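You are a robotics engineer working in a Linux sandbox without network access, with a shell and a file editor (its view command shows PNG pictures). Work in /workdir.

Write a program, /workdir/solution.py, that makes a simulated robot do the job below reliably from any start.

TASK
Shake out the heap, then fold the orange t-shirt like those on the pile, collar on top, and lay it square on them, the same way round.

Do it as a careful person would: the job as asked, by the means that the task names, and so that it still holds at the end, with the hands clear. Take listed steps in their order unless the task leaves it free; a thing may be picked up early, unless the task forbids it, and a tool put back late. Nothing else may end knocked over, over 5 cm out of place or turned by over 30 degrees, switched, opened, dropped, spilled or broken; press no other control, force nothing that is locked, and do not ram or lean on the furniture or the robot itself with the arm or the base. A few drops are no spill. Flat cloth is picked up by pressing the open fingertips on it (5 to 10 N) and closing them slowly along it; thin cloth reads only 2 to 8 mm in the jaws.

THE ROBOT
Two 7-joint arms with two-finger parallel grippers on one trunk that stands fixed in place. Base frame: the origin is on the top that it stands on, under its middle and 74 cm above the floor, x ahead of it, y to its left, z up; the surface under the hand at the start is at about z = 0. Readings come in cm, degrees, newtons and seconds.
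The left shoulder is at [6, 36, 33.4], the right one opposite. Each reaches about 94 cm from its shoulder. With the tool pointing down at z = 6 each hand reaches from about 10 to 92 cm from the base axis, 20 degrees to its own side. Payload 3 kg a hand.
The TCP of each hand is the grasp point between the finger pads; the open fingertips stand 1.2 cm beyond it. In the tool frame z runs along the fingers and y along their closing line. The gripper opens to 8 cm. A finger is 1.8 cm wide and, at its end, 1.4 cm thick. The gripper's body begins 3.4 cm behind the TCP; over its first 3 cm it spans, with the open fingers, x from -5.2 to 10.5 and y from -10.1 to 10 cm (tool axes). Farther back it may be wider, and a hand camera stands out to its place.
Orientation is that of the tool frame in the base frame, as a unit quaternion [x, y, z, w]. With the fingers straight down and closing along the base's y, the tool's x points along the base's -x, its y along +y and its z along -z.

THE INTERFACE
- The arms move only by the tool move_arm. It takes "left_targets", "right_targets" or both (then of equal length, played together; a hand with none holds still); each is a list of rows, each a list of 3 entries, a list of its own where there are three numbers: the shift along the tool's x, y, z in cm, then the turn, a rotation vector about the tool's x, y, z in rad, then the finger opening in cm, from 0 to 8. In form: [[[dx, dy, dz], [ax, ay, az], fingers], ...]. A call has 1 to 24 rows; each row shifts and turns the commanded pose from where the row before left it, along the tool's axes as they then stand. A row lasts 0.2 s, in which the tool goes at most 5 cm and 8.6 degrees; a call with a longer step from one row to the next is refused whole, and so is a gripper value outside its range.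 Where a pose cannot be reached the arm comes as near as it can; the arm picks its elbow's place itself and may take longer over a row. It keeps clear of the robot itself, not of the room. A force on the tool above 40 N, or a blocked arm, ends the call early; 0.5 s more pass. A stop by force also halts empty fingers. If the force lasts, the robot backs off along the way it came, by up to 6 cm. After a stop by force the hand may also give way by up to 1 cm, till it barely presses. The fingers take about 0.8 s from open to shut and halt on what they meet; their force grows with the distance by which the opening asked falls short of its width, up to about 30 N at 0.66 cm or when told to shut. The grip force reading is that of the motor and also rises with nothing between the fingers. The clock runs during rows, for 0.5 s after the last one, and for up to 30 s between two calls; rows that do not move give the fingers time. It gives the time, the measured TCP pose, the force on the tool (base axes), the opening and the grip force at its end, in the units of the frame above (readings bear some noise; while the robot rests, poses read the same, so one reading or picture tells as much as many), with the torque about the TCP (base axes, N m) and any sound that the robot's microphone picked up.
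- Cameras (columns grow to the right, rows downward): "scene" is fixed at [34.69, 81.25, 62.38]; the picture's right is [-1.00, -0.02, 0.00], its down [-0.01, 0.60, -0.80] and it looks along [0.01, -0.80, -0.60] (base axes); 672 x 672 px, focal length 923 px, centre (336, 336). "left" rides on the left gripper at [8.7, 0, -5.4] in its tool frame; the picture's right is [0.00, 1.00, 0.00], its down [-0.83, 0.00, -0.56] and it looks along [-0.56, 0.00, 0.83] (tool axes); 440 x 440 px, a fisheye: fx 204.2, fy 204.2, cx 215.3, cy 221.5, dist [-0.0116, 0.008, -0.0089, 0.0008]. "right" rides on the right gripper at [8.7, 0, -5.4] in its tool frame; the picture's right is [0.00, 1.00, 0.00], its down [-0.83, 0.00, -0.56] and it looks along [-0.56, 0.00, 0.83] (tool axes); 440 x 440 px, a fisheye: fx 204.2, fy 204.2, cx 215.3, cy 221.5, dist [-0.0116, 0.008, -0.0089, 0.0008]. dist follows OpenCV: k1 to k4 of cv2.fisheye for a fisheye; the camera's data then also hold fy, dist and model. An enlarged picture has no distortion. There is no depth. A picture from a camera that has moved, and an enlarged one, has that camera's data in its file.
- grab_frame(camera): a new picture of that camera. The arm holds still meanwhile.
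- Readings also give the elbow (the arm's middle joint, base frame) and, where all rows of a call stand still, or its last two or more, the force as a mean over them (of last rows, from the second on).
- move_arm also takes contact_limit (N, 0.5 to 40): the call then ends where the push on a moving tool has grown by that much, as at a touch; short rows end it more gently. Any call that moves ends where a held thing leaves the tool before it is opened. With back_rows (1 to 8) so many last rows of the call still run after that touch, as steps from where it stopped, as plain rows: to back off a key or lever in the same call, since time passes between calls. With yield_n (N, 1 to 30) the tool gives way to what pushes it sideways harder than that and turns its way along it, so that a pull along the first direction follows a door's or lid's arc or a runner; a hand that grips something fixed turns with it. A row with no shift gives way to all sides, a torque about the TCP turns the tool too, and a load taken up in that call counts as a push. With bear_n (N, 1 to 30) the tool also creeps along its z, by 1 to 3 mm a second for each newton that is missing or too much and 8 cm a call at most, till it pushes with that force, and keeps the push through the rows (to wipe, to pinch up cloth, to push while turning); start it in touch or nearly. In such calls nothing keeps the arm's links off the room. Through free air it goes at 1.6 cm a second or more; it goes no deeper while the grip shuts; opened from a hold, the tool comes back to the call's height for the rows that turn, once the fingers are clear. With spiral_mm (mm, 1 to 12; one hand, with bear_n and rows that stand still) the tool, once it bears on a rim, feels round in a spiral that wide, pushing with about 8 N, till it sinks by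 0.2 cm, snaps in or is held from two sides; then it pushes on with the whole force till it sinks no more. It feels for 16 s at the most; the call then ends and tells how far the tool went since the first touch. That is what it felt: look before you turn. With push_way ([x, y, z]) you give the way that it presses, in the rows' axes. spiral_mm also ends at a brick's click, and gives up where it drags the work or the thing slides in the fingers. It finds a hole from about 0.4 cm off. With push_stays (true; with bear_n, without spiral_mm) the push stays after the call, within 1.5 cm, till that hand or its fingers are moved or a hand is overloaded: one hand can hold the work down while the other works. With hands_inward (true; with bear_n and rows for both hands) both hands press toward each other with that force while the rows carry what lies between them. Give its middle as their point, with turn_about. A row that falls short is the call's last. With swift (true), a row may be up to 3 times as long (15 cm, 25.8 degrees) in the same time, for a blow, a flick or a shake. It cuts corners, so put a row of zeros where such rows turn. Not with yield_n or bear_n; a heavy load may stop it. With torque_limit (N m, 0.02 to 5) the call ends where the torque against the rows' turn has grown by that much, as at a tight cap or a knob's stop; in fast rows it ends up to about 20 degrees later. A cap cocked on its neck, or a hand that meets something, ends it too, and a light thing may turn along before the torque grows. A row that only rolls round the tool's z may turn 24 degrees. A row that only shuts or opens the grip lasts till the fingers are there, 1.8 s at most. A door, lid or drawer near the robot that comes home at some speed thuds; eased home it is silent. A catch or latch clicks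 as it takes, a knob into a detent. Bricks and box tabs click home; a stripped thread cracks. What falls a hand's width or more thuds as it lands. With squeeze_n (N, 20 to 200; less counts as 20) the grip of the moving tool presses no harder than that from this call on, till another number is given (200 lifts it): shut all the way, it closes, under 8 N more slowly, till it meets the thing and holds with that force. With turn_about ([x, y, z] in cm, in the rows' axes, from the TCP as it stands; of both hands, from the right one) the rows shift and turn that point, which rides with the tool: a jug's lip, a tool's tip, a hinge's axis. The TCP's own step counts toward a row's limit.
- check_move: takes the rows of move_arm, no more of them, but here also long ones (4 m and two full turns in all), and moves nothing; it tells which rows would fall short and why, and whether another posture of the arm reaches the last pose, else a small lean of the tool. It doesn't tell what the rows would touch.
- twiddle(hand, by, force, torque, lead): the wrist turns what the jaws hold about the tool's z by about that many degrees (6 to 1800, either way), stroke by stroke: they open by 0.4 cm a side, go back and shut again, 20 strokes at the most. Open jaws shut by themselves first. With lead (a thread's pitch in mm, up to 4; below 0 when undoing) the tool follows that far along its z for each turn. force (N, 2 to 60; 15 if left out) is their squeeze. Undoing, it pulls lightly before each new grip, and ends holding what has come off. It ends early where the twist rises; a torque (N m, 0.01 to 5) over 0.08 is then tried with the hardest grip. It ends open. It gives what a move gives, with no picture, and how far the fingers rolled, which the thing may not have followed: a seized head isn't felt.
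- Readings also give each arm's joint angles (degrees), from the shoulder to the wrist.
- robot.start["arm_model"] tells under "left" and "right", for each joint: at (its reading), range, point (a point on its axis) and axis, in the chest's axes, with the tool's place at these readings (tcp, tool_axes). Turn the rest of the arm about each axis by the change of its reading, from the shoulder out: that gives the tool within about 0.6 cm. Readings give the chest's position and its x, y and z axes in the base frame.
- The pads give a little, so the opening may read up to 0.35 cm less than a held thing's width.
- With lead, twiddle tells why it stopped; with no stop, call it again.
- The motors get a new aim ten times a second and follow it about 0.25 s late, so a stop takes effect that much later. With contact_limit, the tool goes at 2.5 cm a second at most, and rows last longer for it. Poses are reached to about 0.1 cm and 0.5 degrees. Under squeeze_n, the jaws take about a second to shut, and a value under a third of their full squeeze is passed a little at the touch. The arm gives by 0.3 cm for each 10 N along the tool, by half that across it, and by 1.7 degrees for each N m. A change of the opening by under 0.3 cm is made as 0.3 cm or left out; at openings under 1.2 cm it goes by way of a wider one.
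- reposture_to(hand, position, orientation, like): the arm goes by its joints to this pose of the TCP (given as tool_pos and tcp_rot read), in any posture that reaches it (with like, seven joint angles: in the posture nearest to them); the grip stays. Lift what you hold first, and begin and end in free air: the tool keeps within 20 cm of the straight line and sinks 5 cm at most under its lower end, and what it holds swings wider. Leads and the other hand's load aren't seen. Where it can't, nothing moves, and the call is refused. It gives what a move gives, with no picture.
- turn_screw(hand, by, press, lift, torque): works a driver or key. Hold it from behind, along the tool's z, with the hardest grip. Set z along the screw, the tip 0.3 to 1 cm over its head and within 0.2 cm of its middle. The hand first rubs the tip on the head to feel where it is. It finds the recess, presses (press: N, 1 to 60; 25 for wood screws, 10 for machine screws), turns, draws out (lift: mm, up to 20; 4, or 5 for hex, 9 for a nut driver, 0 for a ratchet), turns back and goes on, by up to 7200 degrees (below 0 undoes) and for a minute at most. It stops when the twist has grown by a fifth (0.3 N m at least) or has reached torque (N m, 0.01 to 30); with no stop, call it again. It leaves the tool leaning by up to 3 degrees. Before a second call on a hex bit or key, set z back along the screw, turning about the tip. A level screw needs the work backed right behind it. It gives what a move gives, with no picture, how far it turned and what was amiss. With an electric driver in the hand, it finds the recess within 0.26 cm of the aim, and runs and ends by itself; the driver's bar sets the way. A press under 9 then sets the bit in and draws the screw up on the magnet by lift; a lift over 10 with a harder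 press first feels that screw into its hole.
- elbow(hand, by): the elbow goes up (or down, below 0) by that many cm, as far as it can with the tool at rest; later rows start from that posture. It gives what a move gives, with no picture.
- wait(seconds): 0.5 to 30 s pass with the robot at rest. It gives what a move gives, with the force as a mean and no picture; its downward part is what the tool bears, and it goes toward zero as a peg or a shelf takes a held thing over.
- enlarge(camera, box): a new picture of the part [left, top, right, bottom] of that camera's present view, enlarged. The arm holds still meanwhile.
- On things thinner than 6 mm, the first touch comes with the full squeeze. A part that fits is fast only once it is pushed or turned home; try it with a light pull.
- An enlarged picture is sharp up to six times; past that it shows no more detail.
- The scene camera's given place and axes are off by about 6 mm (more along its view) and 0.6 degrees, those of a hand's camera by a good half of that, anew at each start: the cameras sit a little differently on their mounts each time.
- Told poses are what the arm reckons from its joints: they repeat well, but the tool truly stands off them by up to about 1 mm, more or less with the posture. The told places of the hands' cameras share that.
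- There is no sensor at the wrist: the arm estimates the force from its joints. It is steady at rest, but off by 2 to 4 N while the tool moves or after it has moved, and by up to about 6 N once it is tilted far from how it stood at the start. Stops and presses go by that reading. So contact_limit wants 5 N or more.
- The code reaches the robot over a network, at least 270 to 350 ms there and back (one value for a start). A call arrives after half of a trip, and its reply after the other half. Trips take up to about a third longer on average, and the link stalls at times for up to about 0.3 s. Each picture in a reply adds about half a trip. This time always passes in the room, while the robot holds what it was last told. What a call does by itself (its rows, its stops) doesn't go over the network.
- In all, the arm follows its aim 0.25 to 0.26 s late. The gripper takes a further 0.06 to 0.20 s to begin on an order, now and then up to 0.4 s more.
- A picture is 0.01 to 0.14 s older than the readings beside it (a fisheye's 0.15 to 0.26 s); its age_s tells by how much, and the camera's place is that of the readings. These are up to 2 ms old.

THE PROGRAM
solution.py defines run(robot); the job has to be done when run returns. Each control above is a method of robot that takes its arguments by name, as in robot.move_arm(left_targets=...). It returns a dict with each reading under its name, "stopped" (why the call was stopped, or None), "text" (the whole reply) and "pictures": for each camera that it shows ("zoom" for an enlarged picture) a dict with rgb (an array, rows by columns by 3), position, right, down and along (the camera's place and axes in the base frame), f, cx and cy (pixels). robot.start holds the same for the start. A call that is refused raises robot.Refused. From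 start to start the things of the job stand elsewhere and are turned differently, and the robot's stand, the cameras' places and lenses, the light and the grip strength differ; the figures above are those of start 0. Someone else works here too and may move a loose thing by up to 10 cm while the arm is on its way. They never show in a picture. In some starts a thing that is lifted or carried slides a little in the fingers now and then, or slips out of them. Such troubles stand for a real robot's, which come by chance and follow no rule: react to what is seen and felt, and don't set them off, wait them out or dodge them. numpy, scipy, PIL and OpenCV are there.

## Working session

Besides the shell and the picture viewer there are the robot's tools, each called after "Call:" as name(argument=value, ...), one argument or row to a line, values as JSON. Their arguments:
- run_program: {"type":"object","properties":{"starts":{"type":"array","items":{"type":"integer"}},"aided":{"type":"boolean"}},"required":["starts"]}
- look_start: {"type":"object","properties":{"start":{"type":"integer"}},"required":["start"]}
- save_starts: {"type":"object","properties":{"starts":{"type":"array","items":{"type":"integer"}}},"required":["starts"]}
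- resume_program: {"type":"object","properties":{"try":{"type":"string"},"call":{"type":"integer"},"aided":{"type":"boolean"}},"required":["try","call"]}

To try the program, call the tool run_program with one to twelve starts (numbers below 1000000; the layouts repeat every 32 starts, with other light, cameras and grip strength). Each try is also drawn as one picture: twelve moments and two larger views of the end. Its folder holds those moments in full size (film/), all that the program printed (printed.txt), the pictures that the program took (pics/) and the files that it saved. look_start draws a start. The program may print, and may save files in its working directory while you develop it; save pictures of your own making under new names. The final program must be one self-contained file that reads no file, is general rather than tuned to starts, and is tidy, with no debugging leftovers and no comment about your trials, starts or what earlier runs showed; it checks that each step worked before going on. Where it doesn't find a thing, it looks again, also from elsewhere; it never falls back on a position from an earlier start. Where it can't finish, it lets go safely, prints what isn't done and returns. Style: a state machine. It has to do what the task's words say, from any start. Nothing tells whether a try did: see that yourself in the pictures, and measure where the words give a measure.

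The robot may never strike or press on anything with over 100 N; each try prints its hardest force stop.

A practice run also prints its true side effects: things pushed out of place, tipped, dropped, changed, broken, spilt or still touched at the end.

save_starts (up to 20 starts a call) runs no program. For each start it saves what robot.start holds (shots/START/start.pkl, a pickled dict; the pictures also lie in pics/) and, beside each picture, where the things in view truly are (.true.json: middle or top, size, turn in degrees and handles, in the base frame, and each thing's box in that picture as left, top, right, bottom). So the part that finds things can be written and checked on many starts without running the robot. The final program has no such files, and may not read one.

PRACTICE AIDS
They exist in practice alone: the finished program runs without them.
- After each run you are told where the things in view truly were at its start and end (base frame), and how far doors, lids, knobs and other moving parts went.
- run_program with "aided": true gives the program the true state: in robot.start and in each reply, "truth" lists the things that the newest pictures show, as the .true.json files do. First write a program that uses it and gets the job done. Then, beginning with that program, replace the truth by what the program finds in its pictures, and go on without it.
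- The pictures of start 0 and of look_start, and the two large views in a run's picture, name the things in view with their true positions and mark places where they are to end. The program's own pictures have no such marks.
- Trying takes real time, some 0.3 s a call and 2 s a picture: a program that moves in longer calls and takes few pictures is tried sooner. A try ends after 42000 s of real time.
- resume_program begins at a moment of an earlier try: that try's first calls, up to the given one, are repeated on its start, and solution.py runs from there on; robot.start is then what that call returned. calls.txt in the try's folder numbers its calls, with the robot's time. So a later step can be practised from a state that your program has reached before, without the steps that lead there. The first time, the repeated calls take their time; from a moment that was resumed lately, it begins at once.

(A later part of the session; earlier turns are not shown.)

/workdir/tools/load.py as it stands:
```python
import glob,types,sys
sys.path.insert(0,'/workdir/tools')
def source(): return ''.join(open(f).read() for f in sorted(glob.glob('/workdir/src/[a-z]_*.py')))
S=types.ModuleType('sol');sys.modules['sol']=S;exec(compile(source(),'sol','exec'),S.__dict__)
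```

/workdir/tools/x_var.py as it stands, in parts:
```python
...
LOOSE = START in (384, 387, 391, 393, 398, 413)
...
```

```bash
cd /workdir; cat src/b_vision.py
```

```text
# ---------------------------------------------------------------- seeing

def project(camera, points):
    """Pixel columns and rows of base-frame points; far outside where they can't be seen."""
    rays = np.asarray(points, float) - camera["position"]
    x, y, z = (rays @ np.asarray(camera[axis]) for axis in ("right", "down", "along"))
    if camera.get("model") == "fisheye":
        radius = np.hypot(x, y) + 1e-9
        angle = np.arctan2(radius, z)
        bent = angle * np.polyval([*camera["dist"][::-1], 1.0], angle ** 2) / radius
        u, v, unseen = camera["f"] * bent * x, camera["fy"] * bent * y, angle > 1.05
    else:
        depth = np.maximum(z, 1e-6)
        u, v, unseen = camera["f"] * x / depth, camera["f"] * y / depth, z <= 0
    return np.where(unseen, -1e3, u + camera["cx"]), np.where(unseen, -1e3, v + camera["cy"])


class PlanView:
    """A picture redrawn as seen from straight above, true for things at one height.

    Rows run along x, columns along y. Colours are judged against the bare table's.
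    """
    SCALE = 6.0

    def __init__(self, picture, height, box, table_colour=None):
        x0, x1, y0, y1 = box
        self.origin = vec(x0, y0)
        self.xs = np.arange(x0, x1, 1 / self.SCALE)
        self.ys = np.arange(y0, y1, 1 / self.SCALE)
        x, y = np.meshgrid(self.xs, self.ys, indexing="ij")
        u, v = project(picture, np.stack([x, y, np.full_like(x, height)], -1))
        rows, columns = picture["rgb"].shape[:2]
        self.seen = (u >= 0) & (v >= 0) & (u <= columns - 1) & (v <= rows - 1)
        self.rgb = cv2.remap(np.ascontiguousarray(picture["rgb"]), u.astype("f4"), v.astype("f4"),
                             cv2.INTER_LINEAR, borderMode=cv2.BORDER_REPLICATE)
        smooth = cv2.GaussianBlur(self.rgb.astype("f4"), (0, 0), 1.0) + 2
        self.table_colour = np.median(smooth[self.seen], 0) if table_colour is None else table_colour
        self.red, self.green, self.blue = np.moveaxis(np.log(smooth / self.table_colour), -1, 0)

    def orange(self):
        return self.seen & (self.red - self.green > 0.42)

    def yellow(self):
        return self.seen & (self.green - self.blue > 0.55) & (self.red - self.green < 0.42)

    def teal(self):
        return self.seen & (self.green - (self.red + self.blue) / 2 > 0.085) & (self.red < self.green - 0.06)

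    def places(self, mask):
        return self.origin + np.argwhere(mask) / self.SCALE

    def pixels(self, places):
        return (np.asarray(places) - self.origin) * self.SCALE

    def blobs(self, mask, least_area):
        """The connected patches of a mask, largest first, without holes or specks."""
        disc = cv2.getStructuringElement(cv2.MORPH_ELLIPSE, (3, 3))
        mask = cv2.morphologyEx(mask.astype("u1"), cv2.MORPH_OPEN, disc)
        mask = cv2.morphologyEx(mask, cv2.MORPH_CLOSE, disc, iterations=2)
        contours, _ = cv2.findContours(mask, cv2.RETR_EXTERNAL, cv2.CHAIN_APPROX_NONE)
        shapes = [Shape(self, contour) for contour in contours
                  if cv2.contourArea(contour) > least_area * self.SCALE ** 2]
        return sorted(shapes, key=lambda shape: -shape.area)


class Shape:
    """A patch in a plan view, with its outline running anticlockwise in even steps."""
    STEP = 0.25

    def __init__(self, view, contour):
        self.view = view
        self.mask = cv2.drawContours(np.zeros(view.seen.shape, "u1"), [contour], 0, 1, -1) > 0
        self.points = view.places(self.mask)
        self.area = len(self.points) / view.SCALE ** 2
        self.centre = self.points.mean(0)
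        line = view.origin + contour[:, 0, ::-1] / view.SCALE
        if cv2.contourArea(line.astype("f4"), oriented=True) < 0:
            line = line[::-1]
        line = ndimage.gaussian_filter1d(line, 1.5, axis=0, mode="wrap")
        line = np.vstack([line, line[:1]])
        run = np.r_[0, np.cumsum(np.linalg.norm(np.diff(line, axis=0), axis=1))]
        even = np.arange(0, run[-1], self.STEP)
        self.outline = np.stack([np.interp(even, run, line[:, k]) for k in (0, 1)], 1)
        inside, outside = ndimage.distance_transform_edt(self.mask), ndimage.distance_transform_edt(~self.mask)
        self.depths = (inside - outside - np.where(self.mask, 0.5, -0.5)) / view.SCALE

    def depth(self, places):
        """How far inside the outline the places lie (below 0: outside)."""
        pixels = self.view.pixels(places)
        return ndimage.map_coordinates(self.depths, np.atleast_2d(pixels).T, order=1, mode="nearest")

    def along(self, distance):
        """For each outline point, the point that far on along the outline."""
        return np.roll(self.outline, -round(distance / self.STEP), axis=0)

    def turning(self, reach):
        """How sharply the outline bends at each point, judged over that reach; convex is above 0."""
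        before, after = self.outline - self.along(-reach), self.along(reach) - self.outline
        cross = before[:, 0] * after[:, 1] - before[:, 1] * after[:, 0]
        return np.degrees(np.arctan2(cross, (before * after).sum(1)))

    def corners(self, reach=3.0, least_turn=45.0):
        """Indices of the outline's convex corners."""
        turning = self.turning(reach)
        peak = ndimage.maximum_filter1d(turning, 2 * round(reach / self.STEP) + 1, mode="wrap")
        return np.flatnonzero((turning >= peak) & (turning > least_turn))

    def inward(self, corner, reach=6.0):
        """The way from a corner into the cloth behind it."""
        return unit(self.points[np.linalg.norm(self.points - corner, axis=1) < reach].mean(0) - corner)

    def farthest(self, way):
        return self.outline[np.argmax(self.outline @ way)]


@dataclass
class Box:
    """A folded shirt's footprint; forward points to its collar."""
    centre: np.ndarray
    forward: np.ndarray
    length: float
    width: float

    def place(self, ahead, aside):
        return self.centre + ahead * self.forward + aside * left_of(self.forward)

    def local(self, places):
        return (np.asarray(places)[..., :2] - self.centre) @ np.stack([self.forward, left_of(self.forward)], 1)

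    def excess(self, places):
        """How far the farthest of these places lies outside the box."""
        return float(np.max(np.abs(self.local(places)) - vec(self.length, self.width) / 2))

    def covers(self, place):
        return self.excess(place) < 0

    def corners(self):
        return np.array([self.place(a * self.length / 2, b * self.width / 2) for a in (1, -1) for b in (1, -1)])


def box_around(shape, forward):
    """The box round a folded shirt, squared up with its two long sides."""
    forward = unit(forward)
    for _ in range(3):
        axes = np.stack([forward, left_of(forward)], 1)
        ahead, aside = ((shape.outline - shape.centre) @ axes).T
        middle = np.abs(ahead - (ahead.max() + ahead.min()) / 2) < 0.33 * np.ptp(ahead)
        sides = [np.polyfit(ahead[middle & half], aside[middle & half], 1) for half in (aside > 0, aside < 0)]
        (slope_left, left), (slope_right, right) = sides
        forward = unit(forward + (slope_left + slope_right) / 2 * left_of(forward))
    core = np.abs(aside - (left + right) / 2) < 0.4 * (left - right)
    front, back = ahead.max(), np.median(ahead[core & (ahead < 0)])
    centre = shape.centre + axes @ [(front + back) / 2, (left + right) / 2]
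    return Box(centre, axes[:, 0], front - back, left - right)


def find_pile(view):
    """The top shirt of the pile. Its collar is at the end where the shoulders cut the corners off."""
    shapes = view.blobs(view.teal(), 250)
    if not shapes:
        return None
    shape = shapes[0]
    _, (a, b), angle = cv2.minAreaRect(shape.outline.astype("f4"))
    axis = heading(angle if a > b else angle + 90)
    ahead = shape.points @ axis
    if np.sum(ahead > ahead.max() - 1.5) > np.sum(ahead < ahead.min() + 1.5):
        axis = -axis
    box = box_around(shape, axis)
    return box if shape.area > 0.85 * box.length * box.width else None


def table_end(view, axis, way):
    """Where the blue top gives way to wall or floor, going along a base axis (way: 1 or -1)."""
    things = ndimage.binary_dilation(view.orange() | view.teal() | (view.green < -0.9), iterations=4)
    pallor = np.ma.array(2 * (view.red - view.blue) + view.green, mask=things | ~view.seen)
    profile = np.ma.median(pallor, axis=1 - axis).filled(np.nan)[::way]
    places = (view.xs, view.ys)[axis][::way]
    step = np.nan_to_num(profile[10:] - profile[:-10])
    if step.max() < 0.35:
        return None
    first = np.argmax(step > 0.35)
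    near = profile[first:first + 22]
    return float(places[first + np.argmax(near > (near[0] + np.nanmedian(near[-6:])) / 2)])


@dataclass
class Hem:
    """A straight, square end as wide as the shirt. up points from it into the shirt."""
    middle: np.ndarray
    up: np.ndarray
    width: float
    error: float = 0.0
    length: float = SHIRT_LENGTH    # of the cloth from there to the collar


def find_hems(shape):
    """The outline's ends that look like the hem, best first."""
    outline, hems = shape.outline, []
    corners = shape.corners(3.0, 40)
    for i in corners:
        for j in corners:
            edge = np.roll(outline, -i, axis=0)[:(j - i) % len(outline) + 1]
            if not 24 < np.linalg.norm(edge[-1] - edge[0]) < 35 or len(edge) * Shape.STEP > 40:
                continue
            core = edge[10:-10]
            way = np.linalg.svd(core - core.mean(0), full_matrices=False)[2][0]
            way = way * np.sign(way @ (edge[-1] - edge[0]))
            axes = np.stack([way, left_of(way)], 1)
            steps = np.arange(10, 30)
            first, second = ((outline[k % len(outline)] - core.mean(0)) @ axes for k in (i - steps, j + steps))
            if min(first[-1, 1], second[-1, 1]) < 5.0:
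                continue
            low, high = np.median(first[:, 0]), np.median(second[:, 0])
            ends = [core.mean(0) + side * way for side in (low, high)]
            error = (np.abs((core - core.mean(0)) @ axes[:, 1]).max() + np.ptp(first[:, 0]) / 2
                     + np.ptp(second[:, 0]) / 2 + abs(high - low - 2 * SHIRT_HALF_WIDTH) / 2
                     + np.maximum(-shape.depth(ends) - 0.8, 0).sum())
            hems.append(Hem((ends[0] + ends[1]) / 2, axes[:, 1], high - low, error))
    return sorted(hems, key=lambda hem: hem.error)


@dataclass
class Spread:
    """The shirt lying straight: the middle between its collar's points, and the way to its hem."""
    top: np.ndarray
    down: np.ndarray
    length: float = SHIRT_LENGTH
    collar_shows: bool = False

    def place(self, down, aside):
        return self.top + np.multiply.outer(down, self.down) + np.multiply.outer(aside, left_of(self.down))

    def local(self, places):
        return ((np.asarray(places) - self.top) @ np.stack([self.down, left_of(self.down)], 1)).T


def find_collar(shape, down):
    """The middle between the collar's two points: a shallow notch at the top end, between sloping shoulders."""
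    hull = cv2.convexHull(shape.outline.astype("f4"))[:, 0].astype(float)
    notches = []
    for a, b in zip(hull, np.roll(hull, -1, axis=0)):
        middle, inward = (a + b) / 2, left_of(unit(b - a))
        notch = -shape.depth(middle)[0]
        shoulders = -shape.depth([middle + 8 * way * unit(b - a) for way in (1, -1)])
        if 6.5 < np.linalg.norm(b - a) < 11.5 and inward @ down > 0.9 and 0.25 < notch < 1.8 and shoulders.min() > 0.7:
            notches.append((notch, middle))
    return max(notches, key=lambda found: found[0])[1] if notches else None


def fit_spread(shape, guess, offset=0.0):
    """Finds the collar, and aims the middle line from there between the sides at the far end.

    offset tells how far the middle between the sides lies to the left of the shirt's own middle.
    """
    collar = find_collar(shape, guess.down)
    down, aside = guess.local(shape.points)
    top = collar
    if collar is None:
        top = guess.place(down.min(), 0 if guess.collar_shows else aside[down < down.min() + 3].mean())
    lower = np.abs(down - down.max() + 6.5) < 3
    end = guess.place(down[lower].mean(), aside[lower].mean() - offset)
    spread = Spread(top, unit(end - top), collar_shows=guess.collar_shows or collar is not None)
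    down, aside = spread.local(shape.outline)
    return replace(spread, length=float(np.median(down[down > down.max() - 3])))


def find_sun(shape):
    """The middle of the print's yellow sun, if the shirt shows its front."""
    points = shape.view.places(shape.view.yellow() & ndimage.binary_erosion(shape.mask, iterations=4))
    return np.median(points, 0) if len(points) > 1.5 * PlanView.SCALE ** 2 else None


def far_ends(shape):
    """The two points of the outline that lie farthest apart, the left one first."""
    hull = cv2.convexHull(shape.outline.astype("f4"))[:, 0].astype(float)
    apart = np.linalg.norm(hull[:, None] - hull[None], axis=2)
    ends = hull[list(np.unravel_index(apart.argmax(), apart.shape))]
    return ends[np.argsort(-ends[:, 1])]


def next_ends(shape):
    """For a shirt that was laid out askew: the corner that hung lowest, and the held end farther from it."""
    turning = shape.turning(3.0)
    lowest = shape.outline[np.argmax(0.08 * turning - shape.outline[:, 0])]
    held = max((shape.farthest(vec(0.8, side)) for side in (1, -1)), key=lambda end: np.linalg.norm(end - lowest))
    return np.array(sorted([lowest, held], key=lambda end: -end[1]))


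def flaps(shape):
    """Sharp corners that stand out of the outline, as cuffs do, best first.

    Each comes with the way along its straighter edge and the way from that edge into the cloth.
    """
    sharpness = np.minimum(shape.turning(2.0), shape.turning(4.0))
    found = []
    for index in shape.corners(2.0, 35):
        corner = shape.outline[index]
        edges = []
        for way in (1, -1):
            run = shape.outline[(index + way * np.arange(2, 28)) % len(shape.outline)]
            along = unit(run[-1] - run[0])
            edges.append((np.abs((run - run[0]) @ left_of(along)).max(), along, way * left_of(along)))
        _, along, inward = min(edges, key=lambda edge: edge[0])
        found.append((sharpness[index] + 3 * np.linalg.norm(corner - shape.centre), corner, along, inward))
    return [flap[1:] for flap in sorted(found, key=lambda flap: -flap[0])]
```

```bash
cd /workdir; ls; ls tools; ls runs 2>/dev/null | tail -40
```

```text
pics
runs
shots
solution.py
src
src_v1
src_v2
src_v3
src_v4
start0
tools
viz
__pycache__
armlog.py
build.py
chain.py
corner.py
data.py
dev.py
final.py
fk.py
geo.py
hooks.py
lay.py
lay2.py
layouts.py
load.py
mock.py
mockall.sh
mont.py
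pinches.py
raw.py
replan.py
rows.py
show.py
t_inspect.py
t_neck.py
t_survey.py
tops.py
x_base.py
x_pinch.py
x_scene.py
x_self.py
x_spike.py
x_stack.py
x_var.py
022_start267
022_start299
022_start75
023_start320
023_start323
023_start327
023_start329
023_start330
023_start331
023_start334
023_start336
023_start338
023_start342
023_start349
023_start350
024_start3
025_start352
025_start353
025_start355
025_start359
025_start361
025_start362
025_start363
025_start366
025_start368
025_start374
025_start381
025_start382
026_start384
026_start386
026_start387
026_start389
026_start391
026_start393
026_start394
026_start395
026_start398
026_start400
026_start406
026_start413
```

```bash
cd /workdir
cp -r src src_v5; cat tools/hooks.py tools/fk.py tools/build.py tools/x_var.py
```

```text
# ======== dev hooks
import pickle, os, re, sys, time, copy
np.set_printoptions(precision=1, suppress=True, linewidth=200)
CFG = __CFG__
START = int(re.search(r'start(\d+)', os.getcwd()).group(1))
class Spy:
    def __init__(s, robot, n):
        s.r = robot; s.start = robot.start; s.Refused = robot.Refused; s.n = n; s.pics = []; s.tag = ''; s.t = 0; s.truth = None
    def __getattr__(s, name):
        def call(**kw):
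            s.n += 1
            r = getattr(s.r, name)(**kw)
            s.t = r.get('time_s', s.t)
            for k, p in r.get('pictures', {}).items():
                s.truth = r.get('truth'); s.pics.append(dict(p, tag=s.tag, truth=s.truth, call=s.n, cam=kw.get('camera'), zoom=k == 'zoom'))
            if 'left_tool_pos' in r:
                extra = [k for k in r if 'short' in k or 'reach' in k or 'clear' in k or 'sound' in k or 'heard' in k]
                f = lambda v: ','.join('%.1f' % x for x in v)
                A = getattr(s, 'arms', None)
                open('log.txt', 'a').write(f"{s.n} {s.tag} {name} t={s.t} n={len(kw.get('left_targets') or kw.get('right_targets') or [])} " + ' '.join(
                    f"{h[0].upper()}({f(r[h+'_tool_pos'])}) g{r[h+'_finger_gap']} F({f(r[h+'_contact_force'])}) J({','.join('%.0f'%x for x in r[h+'_joint angles'][:6])})" for h in HANDS)
                    + f" {r['stopped'] or ''} {[(k, r[k]) for k in extra] or ''}\n")
            return r
        return call
def say(*a):
    open('notes.txt', 'a').write(' '.join(str(x) for x in a) + '\n')
def shirt_truth(spy):
    for t in spy.truth or []:
        if t['name'].startswith('orange'): return t
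class Stop(Exception): pass
def run(robot):
    res = CFG.get('resume')
    if res:
        d = pickle.load(open(f'/workdir/runs/{res[0]}/state{res[1]}.pkl', 'rb'))
        spy = Spy(robot, res[1]); now = robot.start; spy.start = d.pop('start'); job = Job(spy)
        first = d.pop('state'); job.arms.readings = d.pop('readings'); job.arms.aims = d.pop('aims'); job.room.__dict__.update(d.pop('room')); job.__dict__.update(thaw(d))
        job.room.pile = thaw(job.room.pile); job.arms.aims = thaw(job.arms.aims); first = CFG.get('first', first)
    else:
        spy = Spy(robot, 0); job = Job(spy); first = None
    t0 = time.time(); trail = []
    def wrap(name):
        inner = getattr(job, name)
        def state():
            spy.tag = name
            d = {k: freeze(v) for k, v in job.__dict__.items() if k not in ('arms', 'room') and not callable(v)}
            d.update(start=spy.start, state=name, readings=job.arms.readings, aims=freeze(job.arms.aims), room=freeze(job.room.__dict__))
            pickle.dump(d, open(f'state{spy.n}.pkl', 'wb'))
            trail.append(f'{name}@{spy.n}')
            say('==', name, 'call', spy.n, 't', spy.t, 'real %.0f' % (time.time() - t0))
            if name in CFG.get('stop', ()) or sum(t.startswith(name + '@') for t in trail) > CFG.get('limit', {}).get(name, 99) or time.time() - t0 > CFG.get('real', 1e9): raise Stop
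            try: return inner()
            except Trouble as e: say('   TROUBLE', e); raise
            finally:
                pickle.dump(spy.pics, open('pics.pkl', 'wb'))
                for k in ('ends', 'hem', 'spread', 'packet'):
                    if getattr(job, k, None) is not None and repr(getattr(job, k)) != seen.get(k): seen[k] = repr(getattr(job, k)); say('  ', k, re.sub(r'(\.\d\d)\d+', r'\1', seen[k]).replace('array', '').replace('np.float64', ''))
                t = shirt_truth(spy)
                if name == 'inspect_sides': say('   cuffs', [np.array(job.cuff(h)) for h in HANDS], 'over', [np.array(job.overhangs(h)).ravel() for h in HANDS])
                if name in ('inspect_packet', 'check') and job.packet: say('   excess %.1f' % job.packet.excess(job.shirt.outline), 'off', job.room.pile.local(job.packet.centre), 'turn %.1f' % (bearing(job.packet.forward) - bearing(job.room.pile.forward)), 'pile %.1f %.1f' % (job.room.pile.length, job.room.pile.width), 'sun', (lambda p: p is not None and job.packet.local(p) - [job.packet.length / 2, 0])(find_sun(job.shirt)))
                if t and name in job.LOOKING_STATES: say('   open', t['lies_open'], 'top', t['top_z'], 'neck', t.get('neck'))
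        setattr(job, name, state)
    seen = {}
    for name in STATES: wrap(name)
    if 'setup' in globals(): setup(job, spy)
    try: job.run(first) if first else job.run()
    except Stop: pass
    print(' '.join(trail), 't', spy.t, 'real %.0f' % (time.time() - t0))
def freeze(v):
    if isinstance(v, dict): return {k: freeze(x) for k, x in v.items()}
    if type(v).__name__ == 'PlanView': return ('obj', 'PlanView', dict(origin=v.origin))
    if type(v).__name__ == 'Shape': return ('obj', 'Shape', freeze({k: (x.astype('f4') if k == 'depths' else x) for k, x in v.__dict__.items() if k not in ('mask',)}))
    if type(v).__name__ in ( 'Box', 'Aim', 'Hem', 'Spread'): return ('obj', type(v).__name__, freeze(v.__dict__))
    if isinstance(v, list): return [freeze(x) for x in v]
    return v
def thaw(v):
    if isinstance(v, dict): return {k: thaw(x) for k, x in v.items()}
    if isinstance(v, list): return [thaw(x) for x in v]
    if isinstance(v, tuple) and len(v) == 3 and isinstance(v[0], str) and v[0] == 'obj':
        o = object.__new__(globals()[v[1]]); o.__dict__.update(thaw(v[2])); return o
    return v
STATES = ['survey', 'inspect', 'hang', 'shake_open', 'turn_over', 'inspect_sides', 'fold_side', 'fold_hem', 'inspect_packet', 'stack', 'check', 'recover', 'give_up']
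import numpy as np
from scipy.spatial.transform import Rotation as Ro
def fk(model, q):
    R=np.eye(3); t=np.zeros(3); pts=[]; axs=[]
    for a0,a,p,ax in zip(model['at'],q,model['point'],model['axis']):
        p=np.array(p);ax=np.array(ax)/np.linalg.norm(ax)
        pts.append(R@p+t); axs.append(R@ax)
        Q=Ro.from_rotvec(ax*np.radians(a-a0)).as_matrix()
        t=R@(p-Q@p)+t; R=R@Q
    return np.array(pts)+[0,0,33.4], np.array(axs), R@np.array(model['tcp'])+t+[0,0,33.4], R@np.array(model['tool_axes']).T
import glob,sys
# build.py final | build.py "dict(stop=[..],resume=('013_start0',24))" [extra.py]
src=''.join(open(f).read() for f in sorted(glob.glob('/workdir/src/[a-z]_*.py')))
if sys.argv[1]!='final':
    src+=open('/workdir/tools/hooks.py').read().replace('__CFG__',sys.argv[1])
    for f in sys.argv[2:]: src+=open(f).read()
open('/workdir/solution.py','w').write(src);compile(src,'s','exec');print(len(src.split('\n')),'lines')
RELAY_HIDDEN = START in (386, 391, 406)
LOOSE = START in (384, 387, 391, 393, 398, 413)
say('variant relay', RELAY_HIDDEN, 'loose', LOOSE)
def setup(job, spy):
    inner = job.stack
    def stack():
        if LOOSE and not job.troubles: BALLS_APART[21, 21] -= 5
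        try: return inner()
        finally: BALLS_APART[21, 21] = 11.4
    job.stack = stack
```

```bash
cd /workdir; cat tools/mock.py; cat tools/replan.py; cat tools/armlog.py; cat runs/024_start3/notes.txt | head -40
```

```text
from load import S;from data import *;from layouts import WALL
import numpy as np,cv2,sys,time
from scipy.spatial.transform import Rotation as Rot
np.set_printoptions(precision=1,suppress=True,linewidth=200)
D=survey()
LEFT={**{i:55 for i in range(32)},4:60,8:60,10:60,21:60,7:65,14:65,18:65,30:65,16:70}
HALF=[(0,.8),(3,.55),(5,0),(6,.7),(13.5,4.3),(23.5,10.5),(19.5,18.3),(15.6,17)]
def flat(L,l=None,r=None):
    side=lambda w:[(v,u) for u,v in HALF]+[(L,15.6)] if w is None else [(v,u) for u,v in HALF[:4]]+[(2.2,w),(L,w)]
    return np.array(side(l)+[(v,-u) for v,u in side(r)[::-1]])
PULL=True
class Mock:
    class Refused(Exception): pass
    def __init__(m,s):
        m.start=start(s);m.s=s;m.r={k:v for k,v in m.start.items() if k not in('pictures','arm_model')};m.rows=0;m.calls=0;m.log=[]
        m.tc={h:S.PlanView(m.start['pictures'][h],0,(22,48,-10,50)).table_colour for h in S.HANDS}
        v=S.PlanView(D[s][1],4,(10,WALL[s]-1,LEFT[s]-132,0),m.tc['right']);m.pile=v.blobs(v.teal(),200)[0].outline
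        v=S.PlanView(D[s][1],8,(10,WALL[s]-1,LEFT[s]-132,0),m.tc['right']);m.pot=v.blobs(v.orange(),50)[0].outline
        t=thing(D[s][0],'orange');t0=thing(D[0][3],'orange');v=S.PlanView(D[0][3],.6,(20,64,10,54),S.PlanView(start(0)['pictures']['left'],0,(22,48,-10,50)).table_colour)
        o=v.blobs(v.orange(),100)[0].outline-t0['centre'][:2];a=np.radians(S.bearing(np.subtract(t['neck'],t['centre']))-S.bearing(np.subtract(t0['neck'],t0['centre'])))
        m.shirt=o@np.array([[np.cos(a),np.sin(a)],[-np.sin(a),np.cos(a)]])+t['centre'][:2];m.z=.6;m.print=False
    def move_arm(m,left_targets=None,right_targets=None,**k):
        if m.job.trail: m.trail=list(m.job.trail)
        m.calls+=1;m.rows+=len(left_targets or right_targets);r=dict(m.r);f=3 if k.get('swift') else 1
        for h,rows in(('left',left_targets),('right',right_targets)):
            if not rows: continue
            assert len(rows)<=24
            p=np.array(r[h+'_tool_pos']);R=Rot.from_quat(r[h+'_tcp_rot'])
            for d,a,g in rows:
                assert np.linalg.norm(d)<=5*f and np.degrees(np.linalg.norm(a))<=8.6*f and 0<=g<=8,(d,a,g)
                p=p+R.apply(d);R=R*Rot.from_rotvec(a)
                if g>.35 and r[h+'_finger_gap']<.35: m.rel[h]=p.copy();m.log.append((m.job.state,'rel',h,p,R))
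                r[h+'_finger_gap']=max(g,.3)
            if 'bear_n' in k: m.log.append((m.job.state,'pin',h,p,R))
            r[h+'_tool_pos']=p.tolist();r[h+'_tcp_rot']=R.as_quat().tolist();r[h+'_elbow']=[0,0,99]
        r['stopped']=None;m.r=r
        if m.rel: m.script();m.rel={}
        return r
    rel={}
    def script(m):
        st=m.job.state;c=np.mean(list(m.rel.values()),0)[:2]
        if st=='hang': m.shirt=c+np.array([(0,-2),(6,15),(6,32),(0,44),(-4,36),(-7,20)])
        if st=='shake_open':
            x=m.trail[-3]['left'].place[0]+2.5;L=min(31,c[0]+4-x);m.shirt=np.array([x+L,c[1]])+np.array([(0,23),(3,22),(7,15.6),(L,15.6),(L,-15.6),(7,-15.6),(3,-22),(0,-23)])*[-1,1]
        if st=='turn_over':
            x=m.trail[5]['left'].place[0];tip=max(x-2,c[0]-40.8);m.L=min(43,c[0]+2.2-tip);m.o=np.array([tip,c[1]-1]);m.shirt=m.o+flat(m.L)*[1,1];m.print=False;m.w={};m.T=x
        if st=='fold_hem': m.crew+=' g%.1f'%(np.mean([p[0] for s_,k,h,p,R in m.log if s_==st and k=='pin'])-m.o[0]);m.shirt=m.o+flat(21.5,8.4,8.4)
        if st=='fold_side': m.w[m.job.side]=8.3;m.crew=getattr(m,'crew','')+' '+''.join(h[0] for h in sorted(m.rel,key=lambda h:m.rel[h][0]));m.shirt=m.o+flat(m.L,m.w.get('left'),m.w.get('right'))
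        if st=='stack': m.shirt=m.pile;m.z=5.7;m.print=True
    def elbow(m,**k): return m.r
    def reposture_to(m,**k): return m.r
    def wait(m,**k): return m.r
    def render(m,h):
        cam=m.job.arms.camera(h);u,v=np.meshgrid(np.arange(440.),np.arange(440.));x=(u-cam['cx'])/cam['f'];y=(v-cam['cy'])/cam['fy'];d=np.hypot(x,y)+1e-9;th=d*(1+.0116*d*d)
        ray=(np.sin(th)*x/d)[...,None]*cam['right']+(np.sin(th)*y/d)[...,None]*cam['down']+np.cos(th)[...,None]*cam['along']
        hit=lambda z:cam['position'][:2]+ray[...,:2]*((z-cam['position'][2])/np.minimum(ray[...,2],-1e-3))[...,None]
        P=hit(0);im=np.ones((440,440,3));im[(P[...,0]>WALL[m.s])|(P[...,1]>LEFT[m.s])|(P[...,1]<LEFT[m.s]-133)]=(1.52,1.23,1)
        for poly,z,c in((m.pile,4,(1.1,1.33,1.15)),(m.pot,8,(1.3,.65,.4)),(m.shirt,m.z,(1.9,.95,.55))):
            T=cv2.fillPoly(np.zeros((1000,2000),'u1'),[((poly+[0,100])[:,::-1]*10).round().astype('i4')],1);Q=hit(z)
            im[cv2.remap(T,((Q[...,1]+100)*10).astype('f4'),(Q[...,0]*10).astype('f4'),0)>0]=c
        if m.print: im[np.linalg.norm(hit(m.z)-m.job.room.pile.place(-2.7,0),axis=-1)<2]=(2,1.8,.5)
        return dict(cam,rgb=np.clip(im*m.tc[h],0,255).astype('u1'))
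    def grab_frame(m,camera): m.calls+=1;return {'pictures':{camera:m.render(camera)}}
    def enlarge(m,camera,box): m.calls+=1;return {'pictures':{'zoom':m.render(camera)}}
def go(s,verbose=False):
    m=Mock(s);t=time.process_time();m.job=job=S.Job(m);trail=[]
    for n in ('survey', 'inspect', 'hang', 'shake_open', 'turn_over', 'inspect_sides', 'fold_side', 'fold_hem', 'inspect_packet', 'stack', 'check', 'recover', 'give_up'):
        if not hasattr(job,n): continue
        def w(n=n,f=getattr(job,n)):
            job.state=n;trail.append(n[:6])
            if n=='recover' or len(trail)>26: raise KeyError
            return f()
        setattr(job,n,w)
    try: job.run()
    except KeyError: pass
    print(s,'wall',WALL[s],trail[-2:],len(trail),'T %.1f top %.0f,%.0f L %.0f'%(getattr(m,'T',0),*getattr(m,'o',(0,0)),getattr(m,'L',0)),getattr(m,'crew',''),'rows',m.rows,'calls',m.calls,'cpu %.0f'%(time.process_time()-t),'|',*['%s.%s.%s(%d,%d)'%(st[-4:],k,h[0],*l) for st,k,h,p,R in m.log for z in[-R.as_matrix()[:,2]] for l in[np.round(S.unit(z[:2])*np.degrees(np.arccos(min(z[2],1))))] if np.linalg.norm(l)>22])
    if verbose:
        for st,k,h,p,R in m.log: M=R.as_matrix();print('   ',st,k,h,p,'cam dir',M[:2,0],'lean',S.unit(-M[:2,2])*np.degrees(np.arccos(min(-M[2,2],1))))
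if __name__=='__main__':
    ss=[int(a) for a in sys.argv[1:]] or range(32)
    for s in ss: go(s,len(ss)==1)
# replan.py RUNDIR CALL : run one state offline from a saved state with a kinematic stand-in robot; print the poses
import sys,pickle,numpy as np
sys.path.insert(0,'/workdir/tools')
from load import S
from scipy.spatial.transform import Rotation as Rot
np.set_printoptions(precision=1,suppress=True,linewidth=200)
def thaw(v):
    if isinstance(v, dict): return {k: thaw(x) for k, x in v.items()}
    if isinstance(v, list): return [thaw(x) for x in v]
    if isinstance(v, tuple) and len(v) == 3 and isinstance(v[0], str) and v[0] == 'obj':
        o = object.__new__(getattr(S,v[1])); o.__dict__.update(thaw(v[2])); return o
    return v
class Bot:
    class Refused(Exception): pass
    def __init__(m,start,r): m.start=start;m.r=dict(r);m.show=True
    def move_arm(m,left_targets=None,right_targets=None,**k):
        r=dict(m.r);out=[]
        for h,rows in(('left',left_targets),('right',right_targets)):
            if not rows: continue
            p=np.array(r[h+'_tool_pos']);R=Rot.from_quat(r[h+'_tcp_rot'])
            for d,a,g in rows: p=p+R.apply(d);R=R*Rot.from_rotvec(a);r[h+'_finger_gap']=max(g,.3)
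            r[h+'_tool_pos']=p.tolist();r[h+'_tcp_rot']=R.as_quat().tolist();r[h+'_elbow']=[0,0,99];M=R.as_matrix()
            out.append(f"{h[0]} {p} cam {S.bearing(M[:2,0]):.0f} lean {S.unit(-M[:2,2])*np.degrees(np.arccos(min(-M[2,2],1)))} g {g:.1f} n {len(rows)}")
        if m.show: print('  ',' | '.join(out),k or '')
        r['stopped']=None;m.r=r;return r
    def elbow(m,**k): return m.r
    def reposture_to(m,**k): return m.r
def job_at(run,call):
    d=pickle.load(open(f'/workdir/runs/{run}/state{call}.pkl','rb'));r=d.pop('readings');job=S.Job(Bot(d.pop('start'),r));st=d.pop('state')
    job.arms.readings=r;job.arms.aims=thaw(d.pop('aims'));job.room.__dict__.update(thaw(d.pop('room')));job.__dict__.update(thaw(d));return job,st
if __name__=='__main__':
    job,st=job_at(sys.argv[1],sys.argv[2]);print(st);print(getattr(job,sys.argv[3] if len(sys.argv)>3 else st)())
import re,glob,pickle,numpy as np,sys
sys.path.insert(0,'/workdir/tools')
from fk import fk
np.set_printoptions(precision=1,suppress=True,linewidth=220)
M=pickle.load(open('/workdir/shots/0/start.pkl','rb'))['arm_model']
def seg(a,b,c,d):
    s=np.linspace(0,1,25)[:,None];P=a+s*(b-a);Q=c+s*(d-c);D=np.linalg.norm(P[:,None]-Q[None],axis=2);i,j=np.unravel_index(D.argmin(),D.shape);return D.min(),i/24,j/24
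def chain(h,q):
    q=list(q)+[0]*(7-len(q));p,a,t,R=fk(M[h],q);w7=t-20.7*R[:,2]
    return np.array([p[0],p[3],p[4],w7,t])
def swivel(h,c):
    S,E,W=c[:3];ax=(W-S)/np.linalg.norm(W-S);sp=E-S-ax*((E-S)@ax);up=np.array([0,0,1.])-ax*ax[2];up/=np.linalg.norm(up);l=np.cross(up,ax)
    return np.degrees(np.arctan2(sp@l,sp@up))*(1 if h=='left' else -1)   # >0 outward
def read(run):
    for d in sorted(glob.glob(f'/workdir/runs/{run}_start*')):
        try: L=open(d+'/log.txt').read().split('\n')
        except: continue
        for l in L:
            J=re.findall(r'J\(([^)]*)\)',l)
            if len(J)==2 and 'L(' in l: yield d.split('start')[1],l,{h:[float(x) for x in j.split(',')] for h,j in zip(('left','right'),J)}
N='UFWH'
if __name__=='__main__':
    best={}
    for st,l,J in read(sys.argv[1]):
        c={h:chain(h,J[h]) for h in J}
        D={N[i]+N[j]:seg(*c['left'][i:i+2],*c['right'][j:j+2]) for i in range(4) for j in range(4)}
        bad='meet' in l or 'blocked' in l
        if bad: print(st,l.split()[0],l.split()[1],'sw %.0f %.0f'%(swivel('left',c['left']),swivel('right',c['right'])),c['left'][-1],c['right'][-1],' '.join('%s %.1f(%.1f,%.1f)'%(k,*v) for k,v in sorted(D.items(),key=lambda kv:kv[1][0])[:4]),'|',re.findall(r"(left|right) hand|short by ([\d.]+)|(blocked[^;]*)",l)[:2])
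        else:
            for k,v in D.items(): best.setdefault(''.join(sorted(k)),[]).append((round(v[0],1),st,l.split()[0]))
    for k in best: print(k,sorted(best[k])[:5])
own right -36 7.4 90 (0, -10) first bad x 30.0 right hand would fall short: row 6, 7, 8, 9, 10, 11, 12, 13, 14, 15, 16, 17, 18, 19, 20, 21, 22, 23, 24 (row 6: joint 4 at its end
own right -36 7.4 90 (15, -10) first bad x 25.0 right hand would fall short: row 11, 12, 13, 14, 15, 16, 17, 18, 19, 20, 21, 22, 23, 24 (row 11: joint 4 at its end (1 is at the s
own right -36 7.4 90 (30, -10) first bad x 23.0 right hand would fall short: row 13, 14, 15, 16, 17, 18, 19, 20, 21, 22, 23, 24 (row 13: the arm would meet the robot's body; shor
own right -36 7.4 90 (-15, -10) first bad x 35.0 right hand would fall short: row 2, 3, 4, 5, 6, 7, 8, 9, 10, 11, 12, 13, 14, 15, 16, 17, 18, 19, 20, 21, 22, 23, 24 (row 2: the ar
own right -36 7.4 -90 (15, -10) first bad x 25.0 right hand would fall short: row 11, 12, 13, 14, 15, 16, 17, 18, 19, 20, 21, 22, 23, 24 (row 11: joint 4 at its end (1 is at the s
own right -36 7.4 60 (15, -10) first bad x 25.0 right hand would fall short: row 11, 12, 13, 14, 15, 16, 17, 18, 19, 20, 21, 22, 23, 24 (row 11: joint 4 at its end (1 is at the s
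own right -36 7.4 120 (15, -10) first bad x 25.0 right hand would fall short: row 11, 12, 13, 14, 15, 16, 17, 18, 19, 20, 21, 22, 23, 24 (row 11: joint 4 at its end (1 is at the s
own right -45 7.4 90 (0, -10) first bad x 27.0 right hand would fall short: row 9, 10, 11, 12, 13, 14, 15, 16, 17, 18, 19, 20, 21, 22, 23, 24 (row 9: joint 4 at its end (1 is at
own right -45 7.4 90 (15, -10) first bad x 22.0 right hand would fall short: row 14, 15, 16, 17, 18, 19, 20, 21, 22, 23, 24 (row 14: joint 4 at its end (1 is at the shoulder); sh
own right -45 7.4 90 (30, -10) first bad x 16.0 right hand would fall short: row 20, 21, 22, 23, 24 (row 20: joint 4 at its end (1 is at the shoulder); short by 0.6 cm and 0.0 de
own right -45 7.4 90 (-15, -10) first bad x 27.0 right hand would fall short: row 9, 10, 11, 12, 13, 14, 15, 16, 17, 18, 19, 20, 21, 22, 23, 24 (row 9: joint 4, 7 at its end (1 is
own right -45 7.4 -90 (15, -10) first bad x 22.0 right hand would fall short: row 14, 15, 16, 17, 18, 19, 20, 21, 22, 23, 24 (row 14: joint 4 at its end (1 is at the shoulder); sh
own right -45 7.4 60 (15, -10) first bad x 22.0 right hand would fall short: row 14, 15, 16, 17, 18, 19, 20, 21, 22, 23, 24 (row 14: joint 4 at its end (1 is at the shoulder); sh
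own right -45 7.4 120 (15, -10) first bad x 22.0 right hand would fall short: row 14, 15, 16, 17, 18, 19, 20, 21, 22, 23, 24 (row 14: joint 4 at its end (1 is at the shoulder); sh
mast low left 7 4.2 -42 (0, 10) first bad x 10.0 left hand would fall short: row 19, 20, 21, 22, 23, 24 (row 19: the arm would meet the robot's body; short by 0.4 cm and 0.0 degre
mast low left 7 4.2 -42 (20, 10) first bad x 7.0 left hand would fall short: row 22, 23, 24 (row 22: the arm would meet the robot's body; short by 0.8 cm and 0.0 degrees; no clear
mast low left 7 4.2 42 (0, 10) first bad x 9.0 left hand would fall short: row 20, 21, 22, 23, 24 (row 20: the arm would meet the robot's body; short by 0.7 cm and 0.0 degrees; 
mast low left 7 4.2 42 (20, 10) first bad x 5.0 left hand would fall short: row 24 (row 24: the arm would meet the robot's body; short by 0.5 cm and 0.0 degrees; no clear posture
mast low left 7 4.2 -90 (0, 10) first bad x None every row is in reach
mast low left 7 4.2 -90 (20, 10) first bad x None every row is in reach
mast high left 13.5 44 -45 (0, 0) first bad x None every row is in reach
mast high left 13.5 44 -45 (25, 0) first bad x None every row is in reach
mast high left 13.5 44 0 (0, 0) first bad x None every row is in reach
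mast high left 13.5 44 0 (25, 0) first bad x None every row is in reach
mast high left 13.5 44 45 (0, 0) first bad x None every row is in reach
mast high left 13.5 44 45 (25, 0) first bad x None every row is in reach
mast low right -7 4.2 -42 (0, -10) first bad x 9.0 right hand would fall short: row 20, 21, 22, 23, 24 (row 20: the arm would meet the robot's body; short by 0.9 cm and 0.0 degrees;
mast low right -7 4.2 -42 (20, -10) first bad x 5.0 right hand would fall short: row 24 (row 24: the arm would meet the robot's body; short by 0.7 cm and 0.0 degrees; no clear postur
mast low right -7 4.2 42 (0, -10) first bad x 10.0 right hand would fall short: row 19, 20, 21, 22, 23, 24 (row 19: the arm would meet the robot's body; short by 0.5 cm and 0.0 degr
mast low right -7 4.2 42 (20, -10) first bad x 7.0 right hand would fall short: row 22, 23, 24 (row 22: the arm would meet the robot's body; short by 0.9 cm and 0.0 degrees; no clea
mast low right -7 4.2 90 (0, -10) first bad x None every row is in reach
mast low right -7 4.2 90 (20, -10) first bad x None every row is in reach
mast high right -13.5 44 -45 (0, 0) first bad x None every row is in reach
mast high right -13.5 44 -45 (25, 0) first bad x None every row is in reach
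mast high right -13.5 44 0 (0, 0) first bad x None every row is in reach
mast high right -13.5 44 0 (25, 0) first bad x None every row is in reach
mast high right -13.5 44 45 (0, 0) first bad x None every row is in reach
mast high right -13.5 44 45 (25, 0) first bad x None every row is in reach
other left -29 7.4 -90 (0, 10) first bad x 23.0 left hand would fall short: row 13, 14, 15, 16, 17, 18, 19, 20, 21, 22, 23, 24 (row 13: the arm would meet the robot's body; short
other left -29 7.4 -90 (15, 10) first bad x 22.0 left hand would fall short: row 14, 15, 16, 17, 18, 19, 20, 21, 22, 23, 24 (row 14: the arm would meet the robot's body; short by 
```

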